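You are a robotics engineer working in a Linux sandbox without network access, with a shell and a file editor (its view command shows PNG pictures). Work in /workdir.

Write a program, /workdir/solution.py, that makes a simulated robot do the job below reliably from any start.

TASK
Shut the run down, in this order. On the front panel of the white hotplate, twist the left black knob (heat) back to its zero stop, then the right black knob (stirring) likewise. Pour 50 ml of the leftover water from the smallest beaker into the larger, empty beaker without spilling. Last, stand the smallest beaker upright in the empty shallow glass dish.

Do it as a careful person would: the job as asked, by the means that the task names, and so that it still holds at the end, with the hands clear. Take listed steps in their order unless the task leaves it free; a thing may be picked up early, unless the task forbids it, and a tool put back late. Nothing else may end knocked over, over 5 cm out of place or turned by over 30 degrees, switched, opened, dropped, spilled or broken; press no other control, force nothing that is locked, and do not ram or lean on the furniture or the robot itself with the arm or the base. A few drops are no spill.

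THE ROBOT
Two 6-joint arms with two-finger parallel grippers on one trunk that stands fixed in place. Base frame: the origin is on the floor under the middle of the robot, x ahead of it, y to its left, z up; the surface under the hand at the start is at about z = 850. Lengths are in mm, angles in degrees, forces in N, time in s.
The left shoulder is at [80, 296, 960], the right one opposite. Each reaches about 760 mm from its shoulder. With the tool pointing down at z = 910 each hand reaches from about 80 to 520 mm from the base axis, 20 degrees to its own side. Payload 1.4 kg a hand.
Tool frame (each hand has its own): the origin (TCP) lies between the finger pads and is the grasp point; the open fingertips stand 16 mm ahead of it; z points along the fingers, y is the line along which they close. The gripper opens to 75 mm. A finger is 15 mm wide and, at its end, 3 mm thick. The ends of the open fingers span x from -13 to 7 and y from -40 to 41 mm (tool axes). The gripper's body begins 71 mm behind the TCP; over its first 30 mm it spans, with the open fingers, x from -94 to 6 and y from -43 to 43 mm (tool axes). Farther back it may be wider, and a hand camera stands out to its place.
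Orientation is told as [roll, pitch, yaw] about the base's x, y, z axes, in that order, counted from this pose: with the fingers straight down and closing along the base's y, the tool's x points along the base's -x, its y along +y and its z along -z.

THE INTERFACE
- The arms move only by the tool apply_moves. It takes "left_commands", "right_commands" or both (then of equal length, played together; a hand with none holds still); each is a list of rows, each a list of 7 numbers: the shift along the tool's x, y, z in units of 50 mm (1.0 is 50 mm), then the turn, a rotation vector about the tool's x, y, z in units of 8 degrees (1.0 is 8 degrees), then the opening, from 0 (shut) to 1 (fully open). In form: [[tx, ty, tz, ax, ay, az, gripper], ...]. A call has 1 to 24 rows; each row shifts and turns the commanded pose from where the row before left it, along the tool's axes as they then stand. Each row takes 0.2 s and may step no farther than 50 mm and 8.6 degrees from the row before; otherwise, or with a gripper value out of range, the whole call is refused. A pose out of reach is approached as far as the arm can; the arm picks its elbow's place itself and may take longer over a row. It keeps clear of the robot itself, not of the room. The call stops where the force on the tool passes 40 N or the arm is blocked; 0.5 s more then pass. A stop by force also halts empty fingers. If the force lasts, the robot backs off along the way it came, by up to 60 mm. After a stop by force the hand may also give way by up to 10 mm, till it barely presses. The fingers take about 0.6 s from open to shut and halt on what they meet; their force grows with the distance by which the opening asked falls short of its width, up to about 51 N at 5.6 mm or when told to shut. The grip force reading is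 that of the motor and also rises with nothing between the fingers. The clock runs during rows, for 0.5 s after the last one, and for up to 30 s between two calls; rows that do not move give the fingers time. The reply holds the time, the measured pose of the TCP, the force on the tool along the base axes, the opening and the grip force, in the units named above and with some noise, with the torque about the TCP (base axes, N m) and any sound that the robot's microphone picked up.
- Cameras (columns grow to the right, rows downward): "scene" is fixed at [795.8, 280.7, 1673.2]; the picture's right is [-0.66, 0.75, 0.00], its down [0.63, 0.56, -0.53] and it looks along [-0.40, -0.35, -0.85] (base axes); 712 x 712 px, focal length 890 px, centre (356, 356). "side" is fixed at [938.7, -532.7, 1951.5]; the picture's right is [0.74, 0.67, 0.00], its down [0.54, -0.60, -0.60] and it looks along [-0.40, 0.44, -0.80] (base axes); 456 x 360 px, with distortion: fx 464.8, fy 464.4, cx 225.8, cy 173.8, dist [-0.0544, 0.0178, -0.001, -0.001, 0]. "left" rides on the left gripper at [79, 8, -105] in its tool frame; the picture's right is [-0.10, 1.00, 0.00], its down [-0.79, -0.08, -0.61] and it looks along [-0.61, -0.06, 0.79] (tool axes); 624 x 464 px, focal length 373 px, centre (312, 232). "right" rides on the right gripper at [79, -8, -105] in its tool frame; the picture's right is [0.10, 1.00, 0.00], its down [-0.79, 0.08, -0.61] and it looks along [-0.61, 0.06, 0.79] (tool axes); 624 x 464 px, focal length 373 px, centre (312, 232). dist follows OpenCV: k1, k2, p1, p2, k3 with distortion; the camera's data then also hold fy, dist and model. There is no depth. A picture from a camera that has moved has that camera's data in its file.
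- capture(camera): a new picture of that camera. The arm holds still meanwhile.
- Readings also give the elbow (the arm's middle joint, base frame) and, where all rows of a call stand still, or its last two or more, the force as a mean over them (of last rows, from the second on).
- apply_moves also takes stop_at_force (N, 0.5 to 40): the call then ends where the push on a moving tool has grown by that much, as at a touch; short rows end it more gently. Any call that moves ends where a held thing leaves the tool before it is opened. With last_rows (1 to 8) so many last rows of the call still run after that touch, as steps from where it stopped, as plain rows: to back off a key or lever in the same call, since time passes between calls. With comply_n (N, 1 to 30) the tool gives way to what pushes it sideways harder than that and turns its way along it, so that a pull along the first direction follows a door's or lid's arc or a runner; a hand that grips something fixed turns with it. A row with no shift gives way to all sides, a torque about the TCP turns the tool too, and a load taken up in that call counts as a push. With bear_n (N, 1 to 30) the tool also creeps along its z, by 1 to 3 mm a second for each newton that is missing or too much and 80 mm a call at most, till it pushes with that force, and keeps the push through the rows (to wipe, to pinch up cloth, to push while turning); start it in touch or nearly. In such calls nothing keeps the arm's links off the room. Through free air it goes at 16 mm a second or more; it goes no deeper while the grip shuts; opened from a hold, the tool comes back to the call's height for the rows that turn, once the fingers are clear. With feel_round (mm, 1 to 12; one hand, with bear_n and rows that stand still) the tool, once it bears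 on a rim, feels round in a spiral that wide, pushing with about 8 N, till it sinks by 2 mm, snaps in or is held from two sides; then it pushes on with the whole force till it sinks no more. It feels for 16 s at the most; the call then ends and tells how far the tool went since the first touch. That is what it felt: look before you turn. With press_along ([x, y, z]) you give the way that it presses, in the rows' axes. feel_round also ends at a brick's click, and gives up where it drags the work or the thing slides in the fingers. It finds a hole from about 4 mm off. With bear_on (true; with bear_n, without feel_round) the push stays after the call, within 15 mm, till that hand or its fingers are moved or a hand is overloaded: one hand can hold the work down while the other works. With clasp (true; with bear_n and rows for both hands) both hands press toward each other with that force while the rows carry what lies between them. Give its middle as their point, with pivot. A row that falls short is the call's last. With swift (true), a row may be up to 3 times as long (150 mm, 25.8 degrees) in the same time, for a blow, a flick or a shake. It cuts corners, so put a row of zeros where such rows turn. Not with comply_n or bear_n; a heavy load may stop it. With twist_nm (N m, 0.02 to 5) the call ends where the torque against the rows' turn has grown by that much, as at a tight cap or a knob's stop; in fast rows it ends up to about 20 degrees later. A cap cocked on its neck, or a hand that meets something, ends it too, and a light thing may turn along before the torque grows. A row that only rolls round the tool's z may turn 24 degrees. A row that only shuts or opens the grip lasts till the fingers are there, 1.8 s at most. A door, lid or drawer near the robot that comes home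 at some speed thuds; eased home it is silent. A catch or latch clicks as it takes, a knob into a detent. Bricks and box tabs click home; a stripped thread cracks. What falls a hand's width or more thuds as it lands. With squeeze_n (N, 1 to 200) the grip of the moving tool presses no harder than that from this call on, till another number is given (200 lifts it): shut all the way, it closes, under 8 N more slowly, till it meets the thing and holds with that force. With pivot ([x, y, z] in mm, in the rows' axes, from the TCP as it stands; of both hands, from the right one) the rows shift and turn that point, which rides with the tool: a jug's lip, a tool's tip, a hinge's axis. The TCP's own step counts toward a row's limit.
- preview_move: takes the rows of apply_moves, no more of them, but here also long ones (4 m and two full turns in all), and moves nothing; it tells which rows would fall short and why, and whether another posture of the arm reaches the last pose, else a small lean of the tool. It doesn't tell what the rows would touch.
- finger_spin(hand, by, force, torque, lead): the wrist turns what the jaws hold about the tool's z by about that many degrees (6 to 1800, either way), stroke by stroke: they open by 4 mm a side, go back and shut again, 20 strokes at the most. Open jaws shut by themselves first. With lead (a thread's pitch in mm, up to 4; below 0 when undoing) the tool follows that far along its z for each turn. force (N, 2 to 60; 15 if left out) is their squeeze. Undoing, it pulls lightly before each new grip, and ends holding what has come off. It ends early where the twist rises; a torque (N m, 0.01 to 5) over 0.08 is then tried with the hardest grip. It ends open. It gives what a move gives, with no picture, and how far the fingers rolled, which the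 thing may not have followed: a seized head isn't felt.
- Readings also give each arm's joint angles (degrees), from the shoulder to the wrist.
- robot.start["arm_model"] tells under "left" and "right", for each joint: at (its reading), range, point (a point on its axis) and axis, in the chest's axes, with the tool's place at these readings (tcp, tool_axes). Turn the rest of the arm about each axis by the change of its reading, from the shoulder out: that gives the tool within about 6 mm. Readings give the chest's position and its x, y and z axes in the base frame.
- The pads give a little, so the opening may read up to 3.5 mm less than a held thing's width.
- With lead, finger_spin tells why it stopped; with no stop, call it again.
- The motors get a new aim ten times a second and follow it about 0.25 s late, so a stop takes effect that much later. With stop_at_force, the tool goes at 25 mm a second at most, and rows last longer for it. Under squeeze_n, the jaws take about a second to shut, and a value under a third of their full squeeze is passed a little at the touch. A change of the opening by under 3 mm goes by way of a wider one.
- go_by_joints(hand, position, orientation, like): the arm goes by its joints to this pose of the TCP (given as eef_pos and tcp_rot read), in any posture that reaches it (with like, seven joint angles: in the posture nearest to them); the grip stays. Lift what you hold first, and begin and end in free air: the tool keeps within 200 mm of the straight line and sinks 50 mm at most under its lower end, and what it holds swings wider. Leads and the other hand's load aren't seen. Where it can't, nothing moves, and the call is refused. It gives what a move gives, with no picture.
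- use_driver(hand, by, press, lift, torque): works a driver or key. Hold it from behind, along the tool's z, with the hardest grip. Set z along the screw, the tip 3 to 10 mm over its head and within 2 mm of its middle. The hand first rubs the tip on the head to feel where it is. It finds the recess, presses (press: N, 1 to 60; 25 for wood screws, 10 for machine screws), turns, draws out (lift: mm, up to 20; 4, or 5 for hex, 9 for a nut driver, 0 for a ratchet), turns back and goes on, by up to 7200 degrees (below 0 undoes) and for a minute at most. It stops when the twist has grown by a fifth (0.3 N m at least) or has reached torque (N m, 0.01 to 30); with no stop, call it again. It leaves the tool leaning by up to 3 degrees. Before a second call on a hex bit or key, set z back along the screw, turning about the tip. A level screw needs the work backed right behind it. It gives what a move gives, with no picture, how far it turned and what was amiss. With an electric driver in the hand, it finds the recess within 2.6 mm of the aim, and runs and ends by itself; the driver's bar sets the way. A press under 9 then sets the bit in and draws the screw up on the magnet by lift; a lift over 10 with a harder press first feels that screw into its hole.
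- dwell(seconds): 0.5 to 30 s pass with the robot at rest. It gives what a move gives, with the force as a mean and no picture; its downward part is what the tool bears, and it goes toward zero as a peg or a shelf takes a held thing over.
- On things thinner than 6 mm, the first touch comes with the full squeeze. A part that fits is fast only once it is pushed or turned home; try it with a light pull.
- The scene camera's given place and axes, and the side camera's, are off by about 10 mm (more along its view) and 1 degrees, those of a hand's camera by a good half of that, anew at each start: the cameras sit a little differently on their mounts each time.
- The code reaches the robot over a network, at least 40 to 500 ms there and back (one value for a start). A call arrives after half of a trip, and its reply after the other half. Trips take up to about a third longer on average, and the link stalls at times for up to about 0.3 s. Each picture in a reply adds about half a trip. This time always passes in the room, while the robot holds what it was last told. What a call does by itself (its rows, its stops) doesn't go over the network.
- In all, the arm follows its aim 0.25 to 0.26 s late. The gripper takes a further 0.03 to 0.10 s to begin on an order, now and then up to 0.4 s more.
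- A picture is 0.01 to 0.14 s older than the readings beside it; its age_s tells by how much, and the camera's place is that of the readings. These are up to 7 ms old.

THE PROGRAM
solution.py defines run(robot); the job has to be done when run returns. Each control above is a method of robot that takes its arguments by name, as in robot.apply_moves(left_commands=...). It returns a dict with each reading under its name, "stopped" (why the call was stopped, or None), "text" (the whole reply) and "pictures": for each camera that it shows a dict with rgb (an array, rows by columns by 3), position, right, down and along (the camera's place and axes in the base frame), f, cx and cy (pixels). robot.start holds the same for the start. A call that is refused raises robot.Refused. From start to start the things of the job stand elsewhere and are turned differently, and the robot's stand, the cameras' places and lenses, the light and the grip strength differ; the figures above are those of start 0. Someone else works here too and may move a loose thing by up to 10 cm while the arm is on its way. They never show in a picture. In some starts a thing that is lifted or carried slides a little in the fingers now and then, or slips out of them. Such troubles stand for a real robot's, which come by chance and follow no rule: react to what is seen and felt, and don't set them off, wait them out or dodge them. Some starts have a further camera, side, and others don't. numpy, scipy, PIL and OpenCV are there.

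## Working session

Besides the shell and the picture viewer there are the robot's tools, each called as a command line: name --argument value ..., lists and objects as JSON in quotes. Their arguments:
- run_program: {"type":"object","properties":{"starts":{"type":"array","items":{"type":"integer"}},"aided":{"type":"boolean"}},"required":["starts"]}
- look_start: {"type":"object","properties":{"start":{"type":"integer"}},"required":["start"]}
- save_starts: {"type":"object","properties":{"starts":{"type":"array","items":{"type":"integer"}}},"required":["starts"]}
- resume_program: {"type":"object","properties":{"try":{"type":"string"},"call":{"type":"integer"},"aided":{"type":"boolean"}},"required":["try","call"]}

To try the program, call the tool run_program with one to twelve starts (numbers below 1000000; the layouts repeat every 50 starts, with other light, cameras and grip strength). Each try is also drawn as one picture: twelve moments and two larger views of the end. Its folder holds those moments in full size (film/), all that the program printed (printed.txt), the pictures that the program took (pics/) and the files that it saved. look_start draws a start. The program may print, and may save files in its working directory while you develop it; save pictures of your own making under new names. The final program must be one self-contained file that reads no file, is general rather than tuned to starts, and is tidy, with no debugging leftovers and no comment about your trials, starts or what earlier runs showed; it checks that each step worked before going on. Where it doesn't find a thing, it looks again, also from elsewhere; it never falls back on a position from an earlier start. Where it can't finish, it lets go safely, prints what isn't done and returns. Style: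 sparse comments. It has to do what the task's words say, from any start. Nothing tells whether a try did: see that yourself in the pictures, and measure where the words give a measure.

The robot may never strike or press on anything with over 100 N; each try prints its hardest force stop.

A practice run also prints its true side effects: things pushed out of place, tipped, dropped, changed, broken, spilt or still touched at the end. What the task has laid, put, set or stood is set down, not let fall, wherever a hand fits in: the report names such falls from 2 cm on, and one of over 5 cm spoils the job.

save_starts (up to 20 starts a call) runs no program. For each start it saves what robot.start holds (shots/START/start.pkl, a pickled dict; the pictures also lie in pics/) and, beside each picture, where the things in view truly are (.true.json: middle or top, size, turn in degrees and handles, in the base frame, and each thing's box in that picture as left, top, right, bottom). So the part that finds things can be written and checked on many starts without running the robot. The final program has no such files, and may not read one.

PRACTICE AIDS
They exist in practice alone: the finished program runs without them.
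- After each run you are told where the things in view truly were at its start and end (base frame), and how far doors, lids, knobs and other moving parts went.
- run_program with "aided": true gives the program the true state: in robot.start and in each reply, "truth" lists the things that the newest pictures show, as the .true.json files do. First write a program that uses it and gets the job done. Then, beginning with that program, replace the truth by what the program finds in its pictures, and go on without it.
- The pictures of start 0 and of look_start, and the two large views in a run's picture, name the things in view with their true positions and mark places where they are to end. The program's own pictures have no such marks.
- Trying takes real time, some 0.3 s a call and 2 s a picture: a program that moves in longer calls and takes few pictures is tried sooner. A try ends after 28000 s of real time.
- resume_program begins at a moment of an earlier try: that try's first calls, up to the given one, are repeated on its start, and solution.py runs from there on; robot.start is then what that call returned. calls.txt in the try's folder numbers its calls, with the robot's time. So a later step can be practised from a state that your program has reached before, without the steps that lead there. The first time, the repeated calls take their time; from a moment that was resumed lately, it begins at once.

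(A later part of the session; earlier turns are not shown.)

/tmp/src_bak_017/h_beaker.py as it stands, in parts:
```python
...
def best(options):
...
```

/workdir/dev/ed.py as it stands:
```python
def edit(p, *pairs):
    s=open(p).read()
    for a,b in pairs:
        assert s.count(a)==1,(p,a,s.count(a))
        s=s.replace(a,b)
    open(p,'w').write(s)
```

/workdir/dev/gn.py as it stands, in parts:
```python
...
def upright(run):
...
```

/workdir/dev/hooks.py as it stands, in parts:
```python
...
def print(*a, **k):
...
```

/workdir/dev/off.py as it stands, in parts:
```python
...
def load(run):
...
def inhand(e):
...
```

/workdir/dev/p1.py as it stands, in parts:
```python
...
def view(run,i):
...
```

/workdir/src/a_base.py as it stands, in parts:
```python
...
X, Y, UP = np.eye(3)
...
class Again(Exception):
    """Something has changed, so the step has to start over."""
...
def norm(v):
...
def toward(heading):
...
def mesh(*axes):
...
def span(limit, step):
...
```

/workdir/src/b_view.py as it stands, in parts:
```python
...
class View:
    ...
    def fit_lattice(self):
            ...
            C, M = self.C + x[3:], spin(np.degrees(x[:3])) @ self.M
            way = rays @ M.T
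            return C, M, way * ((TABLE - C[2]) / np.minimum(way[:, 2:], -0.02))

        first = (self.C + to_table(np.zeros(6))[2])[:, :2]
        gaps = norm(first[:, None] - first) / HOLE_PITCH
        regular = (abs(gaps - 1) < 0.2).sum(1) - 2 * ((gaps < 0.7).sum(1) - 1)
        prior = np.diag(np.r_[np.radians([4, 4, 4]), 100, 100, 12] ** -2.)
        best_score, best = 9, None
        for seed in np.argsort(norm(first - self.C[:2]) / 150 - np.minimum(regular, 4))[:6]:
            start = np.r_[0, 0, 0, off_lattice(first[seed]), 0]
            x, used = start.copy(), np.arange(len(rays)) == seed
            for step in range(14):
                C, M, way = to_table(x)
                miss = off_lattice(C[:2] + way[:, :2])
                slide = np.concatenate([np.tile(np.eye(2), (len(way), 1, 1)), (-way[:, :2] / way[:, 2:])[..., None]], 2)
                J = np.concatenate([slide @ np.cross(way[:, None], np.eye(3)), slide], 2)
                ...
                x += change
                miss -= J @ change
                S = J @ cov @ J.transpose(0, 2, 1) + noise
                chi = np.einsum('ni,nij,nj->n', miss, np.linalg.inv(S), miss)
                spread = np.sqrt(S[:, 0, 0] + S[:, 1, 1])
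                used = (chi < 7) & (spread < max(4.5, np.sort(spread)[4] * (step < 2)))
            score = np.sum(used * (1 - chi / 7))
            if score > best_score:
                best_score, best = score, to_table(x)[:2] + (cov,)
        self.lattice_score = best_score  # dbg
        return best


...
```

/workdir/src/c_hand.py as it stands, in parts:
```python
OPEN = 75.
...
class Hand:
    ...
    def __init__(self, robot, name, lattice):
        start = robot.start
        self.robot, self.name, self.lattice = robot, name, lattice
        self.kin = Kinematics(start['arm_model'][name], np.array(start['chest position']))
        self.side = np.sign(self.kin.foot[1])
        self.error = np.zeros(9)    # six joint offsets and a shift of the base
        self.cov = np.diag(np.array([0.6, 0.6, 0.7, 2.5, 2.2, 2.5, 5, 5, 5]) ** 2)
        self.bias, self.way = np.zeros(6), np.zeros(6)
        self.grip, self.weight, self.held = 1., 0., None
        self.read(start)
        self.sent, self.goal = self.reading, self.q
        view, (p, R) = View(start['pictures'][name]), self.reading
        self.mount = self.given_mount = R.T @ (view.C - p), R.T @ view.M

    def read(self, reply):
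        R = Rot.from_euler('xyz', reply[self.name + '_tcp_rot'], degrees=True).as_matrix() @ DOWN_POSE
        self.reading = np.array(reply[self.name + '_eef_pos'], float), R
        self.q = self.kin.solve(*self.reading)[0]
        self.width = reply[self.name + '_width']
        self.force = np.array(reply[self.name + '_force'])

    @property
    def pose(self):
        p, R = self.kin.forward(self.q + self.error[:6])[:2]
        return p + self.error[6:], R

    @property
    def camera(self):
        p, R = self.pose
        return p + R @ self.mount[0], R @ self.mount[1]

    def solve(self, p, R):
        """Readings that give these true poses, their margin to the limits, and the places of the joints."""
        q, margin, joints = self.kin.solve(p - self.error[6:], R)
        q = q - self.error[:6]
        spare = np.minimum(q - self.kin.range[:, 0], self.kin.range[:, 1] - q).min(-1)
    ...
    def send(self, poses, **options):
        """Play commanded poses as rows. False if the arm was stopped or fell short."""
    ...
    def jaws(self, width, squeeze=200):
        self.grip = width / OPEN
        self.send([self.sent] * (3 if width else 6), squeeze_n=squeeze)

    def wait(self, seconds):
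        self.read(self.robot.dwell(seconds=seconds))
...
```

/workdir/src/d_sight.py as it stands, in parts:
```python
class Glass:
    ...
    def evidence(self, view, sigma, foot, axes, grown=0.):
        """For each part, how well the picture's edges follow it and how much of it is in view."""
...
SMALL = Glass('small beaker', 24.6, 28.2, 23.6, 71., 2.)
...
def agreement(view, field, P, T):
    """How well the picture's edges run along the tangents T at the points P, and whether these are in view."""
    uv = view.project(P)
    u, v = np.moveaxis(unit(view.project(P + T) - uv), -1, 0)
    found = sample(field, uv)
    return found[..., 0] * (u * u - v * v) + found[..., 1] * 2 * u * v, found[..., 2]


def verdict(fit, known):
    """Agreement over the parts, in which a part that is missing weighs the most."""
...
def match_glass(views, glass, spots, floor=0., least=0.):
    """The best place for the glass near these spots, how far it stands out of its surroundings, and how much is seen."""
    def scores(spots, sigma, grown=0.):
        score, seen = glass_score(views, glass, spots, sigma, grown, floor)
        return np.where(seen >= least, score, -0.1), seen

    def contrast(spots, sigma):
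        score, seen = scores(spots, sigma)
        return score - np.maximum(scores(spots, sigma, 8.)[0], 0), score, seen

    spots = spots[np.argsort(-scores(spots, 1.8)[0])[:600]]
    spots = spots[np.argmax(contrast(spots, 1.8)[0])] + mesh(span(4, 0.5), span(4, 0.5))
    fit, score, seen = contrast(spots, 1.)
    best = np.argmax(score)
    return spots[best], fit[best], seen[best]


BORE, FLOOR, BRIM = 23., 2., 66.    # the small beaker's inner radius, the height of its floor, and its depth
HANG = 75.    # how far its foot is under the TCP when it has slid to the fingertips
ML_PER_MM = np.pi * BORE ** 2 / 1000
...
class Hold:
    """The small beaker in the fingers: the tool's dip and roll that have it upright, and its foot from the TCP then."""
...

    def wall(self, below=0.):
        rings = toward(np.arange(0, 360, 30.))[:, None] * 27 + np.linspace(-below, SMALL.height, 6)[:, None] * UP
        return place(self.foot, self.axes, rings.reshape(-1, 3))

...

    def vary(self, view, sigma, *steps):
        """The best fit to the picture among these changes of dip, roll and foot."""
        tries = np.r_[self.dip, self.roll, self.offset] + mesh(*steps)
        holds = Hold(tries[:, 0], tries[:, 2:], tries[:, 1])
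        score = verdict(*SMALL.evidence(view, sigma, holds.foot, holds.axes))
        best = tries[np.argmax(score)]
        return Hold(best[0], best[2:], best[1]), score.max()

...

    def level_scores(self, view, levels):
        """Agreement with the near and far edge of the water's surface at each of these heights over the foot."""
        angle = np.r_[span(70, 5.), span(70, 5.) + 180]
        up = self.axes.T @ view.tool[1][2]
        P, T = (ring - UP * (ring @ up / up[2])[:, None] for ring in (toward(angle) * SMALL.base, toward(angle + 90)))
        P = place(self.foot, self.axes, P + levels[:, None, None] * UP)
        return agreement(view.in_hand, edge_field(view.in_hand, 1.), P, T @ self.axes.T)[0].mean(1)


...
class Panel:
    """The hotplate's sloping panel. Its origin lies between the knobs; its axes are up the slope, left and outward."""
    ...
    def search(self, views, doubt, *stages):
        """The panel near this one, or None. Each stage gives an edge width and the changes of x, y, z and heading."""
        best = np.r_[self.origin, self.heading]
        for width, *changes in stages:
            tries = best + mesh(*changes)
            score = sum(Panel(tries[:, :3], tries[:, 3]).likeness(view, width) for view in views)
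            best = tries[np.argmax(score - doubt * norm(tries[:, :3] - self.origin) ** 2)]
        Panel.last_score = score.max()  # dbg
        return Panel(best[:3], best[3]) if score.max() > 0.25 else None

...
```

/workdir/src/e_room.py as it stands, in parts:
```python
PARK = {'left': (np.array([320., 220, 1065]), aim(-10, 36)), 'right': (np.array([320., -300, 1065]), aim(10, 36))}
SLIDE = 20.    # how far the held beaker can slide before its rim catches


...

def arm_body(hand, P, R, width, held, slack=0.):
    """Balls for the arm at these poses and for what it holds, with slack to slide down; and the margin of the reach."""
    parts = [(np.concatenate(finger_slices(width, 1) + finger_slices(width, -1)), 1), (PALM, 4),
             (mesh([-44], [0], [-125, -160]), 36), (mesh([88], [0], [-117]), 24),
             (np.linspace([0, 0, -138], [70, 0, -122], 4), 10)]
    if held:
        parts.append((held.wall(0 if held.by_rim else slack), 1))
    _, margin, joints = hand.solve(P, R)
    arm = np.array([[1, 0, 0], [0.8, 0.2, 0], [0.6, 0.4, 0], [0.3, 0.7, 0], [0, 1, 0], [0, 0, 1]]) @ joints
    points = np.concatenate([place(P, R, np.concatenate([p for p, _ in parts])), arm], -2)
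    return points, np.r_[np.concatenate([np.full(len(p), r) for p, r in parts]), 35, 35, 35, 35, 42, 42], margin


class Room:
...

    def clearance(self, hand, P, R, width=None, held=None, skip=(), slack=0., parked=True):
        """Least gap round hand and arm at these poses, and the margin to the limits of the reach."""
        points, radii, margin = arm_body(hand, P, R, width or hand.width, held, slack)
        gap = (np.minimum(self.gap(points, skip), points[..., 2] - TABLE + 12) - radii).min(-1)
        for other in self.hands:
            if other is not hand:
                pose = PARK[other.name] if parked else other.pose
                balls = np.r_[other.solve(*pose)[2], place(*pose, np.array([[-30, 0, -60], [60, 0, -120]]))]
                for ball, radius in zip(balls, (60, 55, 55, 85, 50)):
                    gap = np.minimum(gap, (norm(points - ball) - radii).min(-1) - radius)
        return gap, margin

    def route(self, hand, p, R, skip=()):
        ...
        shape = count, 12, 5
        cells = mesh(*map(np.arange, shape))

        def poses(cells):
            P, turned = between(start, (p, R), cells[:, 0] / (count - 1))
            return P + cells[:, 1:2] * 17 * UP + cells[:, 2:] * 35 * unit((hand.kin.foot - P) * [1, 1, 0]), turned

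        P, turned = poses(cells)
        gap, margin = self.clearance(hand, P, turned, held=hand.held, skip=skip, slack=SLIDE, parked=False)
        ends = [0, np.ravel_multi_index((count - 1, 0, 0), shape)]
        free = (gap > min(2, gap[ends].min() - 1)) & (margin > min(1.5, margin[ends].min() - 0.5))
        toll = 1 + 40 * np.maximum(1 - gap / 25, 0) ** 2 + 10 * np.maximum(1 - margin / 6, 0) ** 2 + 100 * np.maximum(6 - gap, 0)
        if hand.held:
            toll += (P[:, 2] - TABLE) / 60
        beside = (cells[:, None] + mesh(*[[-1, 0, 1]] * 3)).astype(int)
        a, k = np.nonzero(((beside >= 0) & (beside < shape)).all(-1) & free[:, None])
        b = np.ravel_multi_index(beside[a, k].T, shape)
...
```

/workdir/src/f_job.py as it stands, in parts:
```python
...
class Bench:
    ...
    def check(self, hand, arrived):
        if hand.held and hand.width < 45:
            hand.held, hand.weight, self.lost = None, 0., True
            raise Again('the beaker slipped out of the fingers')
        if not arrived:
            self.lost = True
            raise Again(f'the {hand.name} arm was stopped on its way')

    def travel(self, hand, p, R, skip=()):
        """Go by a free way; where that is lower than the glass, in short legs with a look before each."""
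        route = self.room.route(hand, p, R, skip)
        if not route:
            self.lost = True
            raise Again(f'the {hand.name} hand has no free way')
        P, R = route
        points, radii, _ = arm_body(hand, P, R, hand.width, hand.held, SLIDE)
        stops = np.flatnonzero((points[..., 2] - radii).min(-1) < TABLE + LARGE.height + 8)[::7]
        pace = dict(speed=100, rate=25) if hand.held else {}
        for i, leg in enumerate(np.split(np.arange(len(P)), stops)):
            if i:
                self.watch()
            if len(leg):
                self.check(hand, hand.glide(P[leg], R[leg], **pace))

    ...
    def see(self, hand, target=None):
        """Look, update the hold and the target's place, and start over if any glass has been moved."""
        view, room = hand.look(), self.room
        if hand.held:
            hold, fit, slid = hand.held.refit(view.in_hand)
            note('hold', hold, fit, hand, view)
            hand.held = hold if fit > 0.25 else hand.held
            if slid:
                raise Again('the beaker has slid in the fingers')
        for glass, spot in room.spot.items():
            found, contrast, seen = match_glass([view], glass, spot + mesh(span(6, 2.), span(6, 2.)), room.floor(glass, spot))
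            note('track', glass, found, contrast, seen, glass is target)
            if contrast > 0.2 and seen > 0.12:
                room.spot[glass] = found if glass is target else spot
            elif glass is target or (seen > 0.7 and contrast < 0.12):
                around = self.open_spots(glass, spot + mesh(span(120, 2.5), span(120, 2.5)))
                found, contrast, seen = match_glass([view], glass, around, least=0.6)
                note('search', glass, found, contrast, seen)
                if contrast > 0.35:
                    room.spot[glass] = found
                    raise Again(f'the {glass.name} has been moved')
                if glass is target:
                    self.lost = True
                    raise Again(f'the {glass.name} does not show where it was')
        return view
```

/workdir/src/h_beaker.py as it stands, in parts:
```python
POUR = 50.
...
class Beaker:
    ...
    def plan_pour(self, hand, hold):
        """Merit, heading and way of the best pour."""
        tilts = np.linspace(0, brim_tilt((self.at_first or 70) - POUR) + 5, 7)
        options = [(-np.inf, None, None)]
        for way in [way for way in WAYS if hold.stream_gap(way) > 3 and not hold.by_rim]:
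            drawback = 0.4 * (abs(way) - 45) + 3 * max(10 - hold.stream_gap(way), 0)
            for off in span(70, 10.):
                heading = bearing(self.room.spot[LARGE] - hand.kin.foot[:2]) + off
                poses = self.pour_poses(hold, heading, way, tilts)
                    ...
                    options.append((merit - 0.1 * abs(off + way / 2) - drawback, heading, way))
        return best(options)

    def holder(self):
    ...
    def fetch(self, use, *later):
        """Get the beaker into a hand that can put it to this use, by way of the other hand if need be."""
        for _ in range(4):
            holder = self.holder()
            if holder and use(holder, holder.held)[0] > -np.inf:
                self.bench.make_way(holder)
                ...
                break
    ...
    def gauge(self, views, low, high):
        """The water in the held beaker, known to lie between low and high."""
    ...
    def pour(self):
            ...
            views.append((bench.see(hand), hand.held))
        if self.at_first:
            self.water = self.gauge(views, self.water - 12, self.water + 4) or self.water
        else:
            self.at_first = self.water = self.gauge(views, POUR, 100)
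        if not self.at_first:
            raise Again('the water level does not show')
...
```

```bash
cd /workdir && python - <<'E'
import sys; sys.path.insert(0,'dev')
from ed import edit
s=open('src/d_sight.py').read()
a=s.index("    def vary(self, view"); b=s.index("    def level_scores")
s=s[:a]+'''    def search(self, view, doubt, *stages):
        """The hold that fits best, and how well. Each stage tries changes of dip, roll and foot, and keeps so many."""
        now = np.r_[self.dip, self.roll, self.offset]
        tries = now[None]
        for sigma, keep, *changes in stages:
            tries = (tries[:, None] + mesh(*changes)).reshape(-1, 5)
            holds = Hold(tries[:, 0], tries[:, 2:], tries[:, 1])
            score = verdict(*SMALL.evidence(view, sigma, holds.foot, holds.axes))
            score -= doubt * norm((tries - now) / [10, 5, 4, 3, 100]) ** 2
            tries = tries[np.argsort(-score)[:keep]]
        return Hold(tries[0, 0], tries[0, 2:], tries[0, 1]), score.max()

    def refit(self, view, felt):
        """The hold that the picture shows, and whether the beaker has slid, as the fingers may have felt."""
        same, fit = self.search(view, 0, (1., 1, [0], [0], span(3, 0.5), span(1, 0.5), span(1.5, 0.3)))
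        Hold.last_fit = fit  # dbg
        if felt or fit < 0.4:
            drops = -np.arange(34, HANG + 4, 1.5) - self.offset[2]
            other, better = self.search(view, 0.035, (1.8, 100, span(18, 3.), span(6, 2.), span(8, 2.), [0], drops),
                                        (1., 20, span(2, 2.), *[span(1, 1.)] * 3, span(0.7, 0.7)),
                                        (1., 1, *[span(1, 1.)] * 3, *[span(0.4, 0.4)] * 2))
            note('refit', same, fit, other, better)
            if felt or better > fit + 0.17:
                return other, True
        return same if fit > 0.2 else self, False

'''+s[b:]
s=s.replace('''    best = np.argmax(score)
    return spots[best], fit[best], seen[best]''','''    top = np.argmax(score)
    return spots[top], fit[top], seen[top]''')
s=s.replace('''        best = np.r_[self.origin, self.heading]
''','''        found = np.r_[self.origin, self.heading]
''').replace("tries = best + mesh(*changes)","tries = found + mesh(*changes)").replace("            best = tries[np.argmax(score - doubt","            found = tries[np.argmax(score - doubt").replace("Panel(best[:3], best[3])","Panel(found[:3], found[3])")
s=s.replace('''    def wall(self, below=0.):
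        rings = toward(np.arange(0, 360, 30.))[:, None] * 27 + np.linspace(-below, SMALL.height, 6)[:, None] * UP
''','''    def wall(self, sliding=False):
        """Points on the beaker; if it is sliding, wherever it can get to before it drops."""
        lowest = min(-HANG - self.offset[2], 0) if sliding else 0
        rings = toward(np.arange(0, 360, 30.))[:, None] * 27 + np.linspace(lowest, SMALL.height, 6)[:, None] * UP
''')
open('src/d_sight.py','w').write(s)
edit('src/b_view.py',("best_score, best = 9, None","best_score, found = 9, None"),("best_score, best = score,","best_score, found = score,"),("        return best\n","        return found\n"))
edit('src/e_room.py',("SLIDE = 20.    # how far the held beaker can slide before its rim catches\n",""),
('''def arm_body(hand, P, R, width, held, slack=0.):
    """Balls for the arm at these poses and for what it holds, with slack to slide down; and the margin of the reach."""''','''def arm_body(hand, P, R, width, held, sliding=False):
    """Balls for the arm at these poses and for what it holds, and the margin to the limits of the reach."""'''),
("held.wall(0 if held.by_rim else slack)","held.wall(sliding)"),
("skip=(), slack=0., parked=True","skip=(), sliding=False, parked=True"),
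("width or hand.width, held, slack)","width or hand.width, held, sliding)"),
("slack=SLIDE, parked=False","sliding=True, parked=False"))
edit('src/c_hand.py',("        self.grip, self.weight, self.held = 1., 0., None\n","        self.grip, self.weight, self.held, self.snug = 1., 0., None, OPEN\n"),
("""        self.force = np.array(reply[self.name + '_force'])
""","""        self.snug = min(self.snug, self.width)
        self.force = np.array(reply[self.name + '_force'])  # dbg
"""),
('''    @property
    def pose(self):''','''    @property
    def wedged(self):
        """Whether the beaker's flared rim has slid in between the fingers and pushed them apart."""
        return self.held and self.width > self.snug + 0.6

    @property
    def pose(self):'''),
("""        self.send([self.sent] * (3 if width else 6), squeeze_n=squeeze)
""","""        self.send([self.sent] * (3 if width else 6), squeeze_n=squeeze)
        self.snug = self.width
"""))
edit('src/f_job.py',("hand.width, hand.held, SLIDE)","hand.width, hand.held, sliding=True)"),
("""            raise Again(f'the {hand.name} arm was stopped on its way')
""","""            raise Again(f'the {hand.name} arm was stopped on its way')
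        if hand.wedged:
            self.see(hand)
"""),
("""            hold, fit, slid = hand.held.refit(view.in_hand)
            note('hold', hold, fit, hand, view)
            hand.held = hold if fit > 0.25 else hand.held
            if slid:
""","""            hand.held, slid = hand.held.refit(view.in_hand, hand.wedged)
            note('hold', hand.held, Hold.last_fit, hand, view)
            if slid:
                hand.snug = hand.width
"""))
edit('src/h_beaker.py',("        for _ in range(4):\n            holder = self.holder()","        for _ in range(6):\n            holder = self.holder()"),
("""        if self.at_first:
            self.water = self.gauge(views, self.water - 12, self.water + 4) or self.water
        else:
            self.at_first = self.water = self.gauge(views, POUR, 100)
""","""        if self.water == self.at_first:
            self.at_first = self.water = self.gauge(views, POUR + 5, 100)
        else:
            self.water = self.gauge(views, self.water - 12, self.water + 4) or self.water
"""))
E
./build.sh hooks
cat > dev/sl6.py <<'E'
exec(open('dev/off.py').read())
LAST={}
def note(k,*a): LAST[k]=a
def fm(h): return f'({h.dip:.0f},{h.roll:.0f},{h.offset})'
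CASES={'017_start70':[67,69,78,80],'023_start206':[47,50],'025_start205':[43,45],'025_start234':[54,56,57,59,61],'025_start238':[41,44]}
gains=[]
for run in sorted(sum([glob.glob(f'runs/{a}*') for a in sys.argv[1:]],[])):
    L=pickle.load(open(run+'/log.pkl','rb'))['log']; idx=CASES.get(run[5:],[]); H0=None
    for i,e in enumerate(L):
        if 'held' not in e: continue
        if e['held'][1][2]>-50: H0=Hold(*e['held'])
        v=inhand(e); LAST.clear(); h,slid=H0.refit(v,False); p,R=e['tool']; t=e['truth']['small beaker']
        c=p+R@(h.foot+h.axes[:,2]*35.5)
        if 'refit' in LAST and i not in idx: gains.append(round(LAST['refit'][3]-LAST['refit'][1],2))
        if slid or i in idx: print(run,i,i in idx,slid,fm(H0),'->',fm(h),'fit %.2f %.2f'%(LAST['refit'][1],LAST['refit'][3]),'dz %.1f'%(c-t['centre'])[2],'tilt %.0f'%np.degrees(np.arccos((R@h.axes)[2,2])),t['tilt'])
print(len(gains),np.sort(gains)[::-1][:15]*100)
E
python dev/sl6.py 017 021 022 023 024 025; grep -h "level \[(6" runs/02[2-5]*/trace.txt | sort -t, -k2 -n | head -8
```

```text
runs/017_start70 67 True True (36,0,[  1.8  -0.5 -35.6]) -> (40,3,[  1.8  -0.5 -62.2]) fit 0.12 0.35 dz 0.1 tilt 6 10
runs/017_start70 69 True True (36,0,[  1.8  -0.5 -35.6]) -> (42,4,[  2.8  -0.5 -63.7]) fit 0.18 0.50 dz -1.6 tilt 2 1
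runs/017_start70 78 True True (36,0,[  2.4   0.  -40.3]) -> (44,-5,[  5.4   0.  -62.5]) fit 0.14 0.43 dz -0.4 tilt 9 8
runs/017_start70 80 True True (36,0,[  2.4   0.  -40.3]) -> (44,-4,[  5.4   0.4 -62.5]) fit 0.13 0.45 dz -0.4 tilt 1 1
runs/023_start206 47 True True (41,0,[  4.4   1.  -41.7]) -> (40,-5,[  3.4   1.  -62.9]) fit 0.03 0.36 dz -0.9 tilt 5 5
runs/023_start206 50 True True (41,0,[  4.4   1.  -41.7]) -> (40,-5,[  3.4   1.6 -62.5]) fit 0.08 0.46 dz -0.4 tilt 1 0
runs/025_start205 43 True True (36,0,[  3.4   0.  -39.4]) -> (38,0,[  3.4  -1.  -61.4]) fit 0.17 0.46 dz -0.5 tilt 1 3
runs/025_start205 45 True True (36,0,[  3.4   0.  -39.4]) -> (41,2,[  2.4  -0.4 -60.6]) fit 0.16 0.35 dz 0.1 tilt 3 1
runs/025_start234 54 True True (41,0,[  7.    0.5 -39.4]) -> (46,2,[  9.    1.9 -77.2]) fit 0.06 0.36 dz -3.6 tilt 6 8
runs/025_start234 56 True True (41,0,[  7.    0.5 -39.4]) -> (47,-1,[  5.   -0.9 -74.5]) fit 0.09 0.45 dz -0.9 tilt 6 8
runs/025_start234 57 True True (41,0,[  7.    0.5 -39.4]) -> (48,0,[  4.   -0.1 -73.8]) fit 0.23 0.49 dz -1.5 tilt 42 41
runs/025_start234 59 True True (41,0,[  7.    0.5 -39.4]) -> (47,0,[  9.    0.1 -76.8]) fit 0.22 0.52 dz -3.9 tilt 8 6
runs/025_start234 61 True True (41,0,[  7.    0.5 -39.4]) -> (46,-1,[  5.   -0.9 -73. ]) fit 0.12 0.39 dz 0.1 tilt 4 7
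runs/025_start238 41 True True (41,0,[  0.5  -1.  -40.7]) -> (53,-3,[  4.5  -0.6 -56.5]) fit 0.09 0.30 dz 0.1 tilt 13 12
runs/025_start238 44 True True (41,0,[  0.5  -1.  -40.7]) -> (55,-3,[  1.5  -1.  -55.7]) fit 0.17 0.45 dz 0.4 tilt 1 3
95 [13. 12. 11. 11. 10. 10. 10.  9.  8.  7.  7.  7.  7.  7.  7.]
  level [(67.2, 0.4), (73.5, 0.29), (77.5, 0.21), (92.8, 0.05)]
  level [(68.2, 0.46), (98.8, -0.33), (52.5, -0.53), (88.2, -0.55)]
  level [(68.8, 0.46), (75.2, 0.17), (63.5, -0.2), (87.5, -0.22)]
  level [(67.5, 0.48), (96.2, -0.26), (83.5, -0.51), (51.2, -0.51)]
  level [(67.8, 0.65), (99.2, -0.07), (90.2, -0.11), (81.5, -0.23)]
  level [(68.5, 0.66), (97.8, -0.07), (80.0, -0.23), (86.2, -0.26)]
  level [(67.0, 0.67), (78.2, 0.26), (51.8, 0.15), (84.5, -0.06)]
  level [(67.5, 0.69), (77.0, -0.14), (50.0, -0.15), (85.5, -0.2)]
```

```bash
cd /workdir && cat > dev/gn2.py <<'E'
exec(open('dev/gn.py').read().split("if __name__")[0])
lv=np.arange(55,100,0.25); levels=lv/ML_PER_MM+FLOOR
def peaks(sc):
    i=sc.argmax(); rest=sc[abs(lv-lv[i])>3].max(); return '%.1f %.2f/%.2f'%(lv[i],sc[i],rest), sc[i]-rest
rows=[]
for run in sorted(sum([glob.glob(f'runs/{a}*') for a in sys.argv[1:]],[])):
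    if 'has slid' in open(run+'/trace.txt').read(): continue
    U=[u for u in upright(run) if u[0]==0][-3:]
    if len(U)<3: continue
    S=[]
    for g,i,e,H in U:
        v=inhand(e); v.in_hand=v; v.tool=e['tool']; S.append(H.level_scores(v,levels))
    a,b=peaks(np.mean(S[1:],0)),peaks(np.mean(S,0))
    rows.append((a[1],run[5:].ljust(13),'dip %.0f'%H.dip,a[0],'|',b[0],'|',*[peaks(s)[0] for s in S]))
for r in sorted(rows)[:12]: print(*r[1:])
E
python dev/gn2.py 017 02
```

```text
022_start120  dip 32 67.2 0.40/0.29 | 67.5 0.47/0.19 | 67.8 0.61/0.22 67.5 0.38/0.36 67.2 0.42/0.23
020_start35   dip 32 67.8 0.57/0.38 | 67.5 0.56/0.37 | 67.0 0.55/0.37 67.5 0.58/0.38 68.0 0.57/0.38
020_start77   dip 32 69.0 0.45/0.20 | 68.5 0.47/0.22 | 67.5 0.60/0.26 68.5 0.40/0.21 69.2 0.52/0.19
022_start55   dip 35 68.2 0.46/0.18 | 68.2 0.52/0.20 | 68.2 0.64/0.35 68.0 0.45/0.23 69.0 0.50/0.12
024_start227  dip 32 68.8 0.46/0.17 | 68.5 0.52/0.20 | 68.2 0.67/0.32 69.0 0.45/0.20 68.2 0.49/0.15
020_start9    dip 41 66.8 0.77/0.45 | 66.2 0.71/0.41 | 65.0 0.79/0.49 66.8 0.78/0.44 67.0 0.76/0.38
025_start204  dip 41 67.0 0.78/0.45 | 67.0 0.76/0.44 | 66.8 0.73/0.60 66.8 0.79/0.45 67.2 0.77/0.47
023_start211  dip 41 67.0 0.79/0.43 | 67.2 0.80/0.43 | 67.5 0.85/0.51 66.8 0.78/0.51 67.0 0.79/0.42
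023_start212  dip 41 67.0 0.88/0.51 | 67.0 0.85/0.47 | 67.2 0.81/0.59 67.0 0.88/0.48 67.0 0.88/0.54
023_start207  dip 36 68.5 0.66/0.29 | 68.5 0.66/0.28 | 69.0 0.67/0.49 70.2 0.66/0.43 68.5 0.70/0.35
025_start200  dip 41 66.8 0.89/0.50 | 67.0 0.89/0.45 | 67.0 0.89/0.54 66.8 0.88/0.48 67.0 0.90/0.41
025_start230  dip 41 66.8 0.82/0.43 | 67.0 0.81/0.38 | 67.2 0.83/0.56 66.8 0.83/0.38 66.8 0.80/0.48
```

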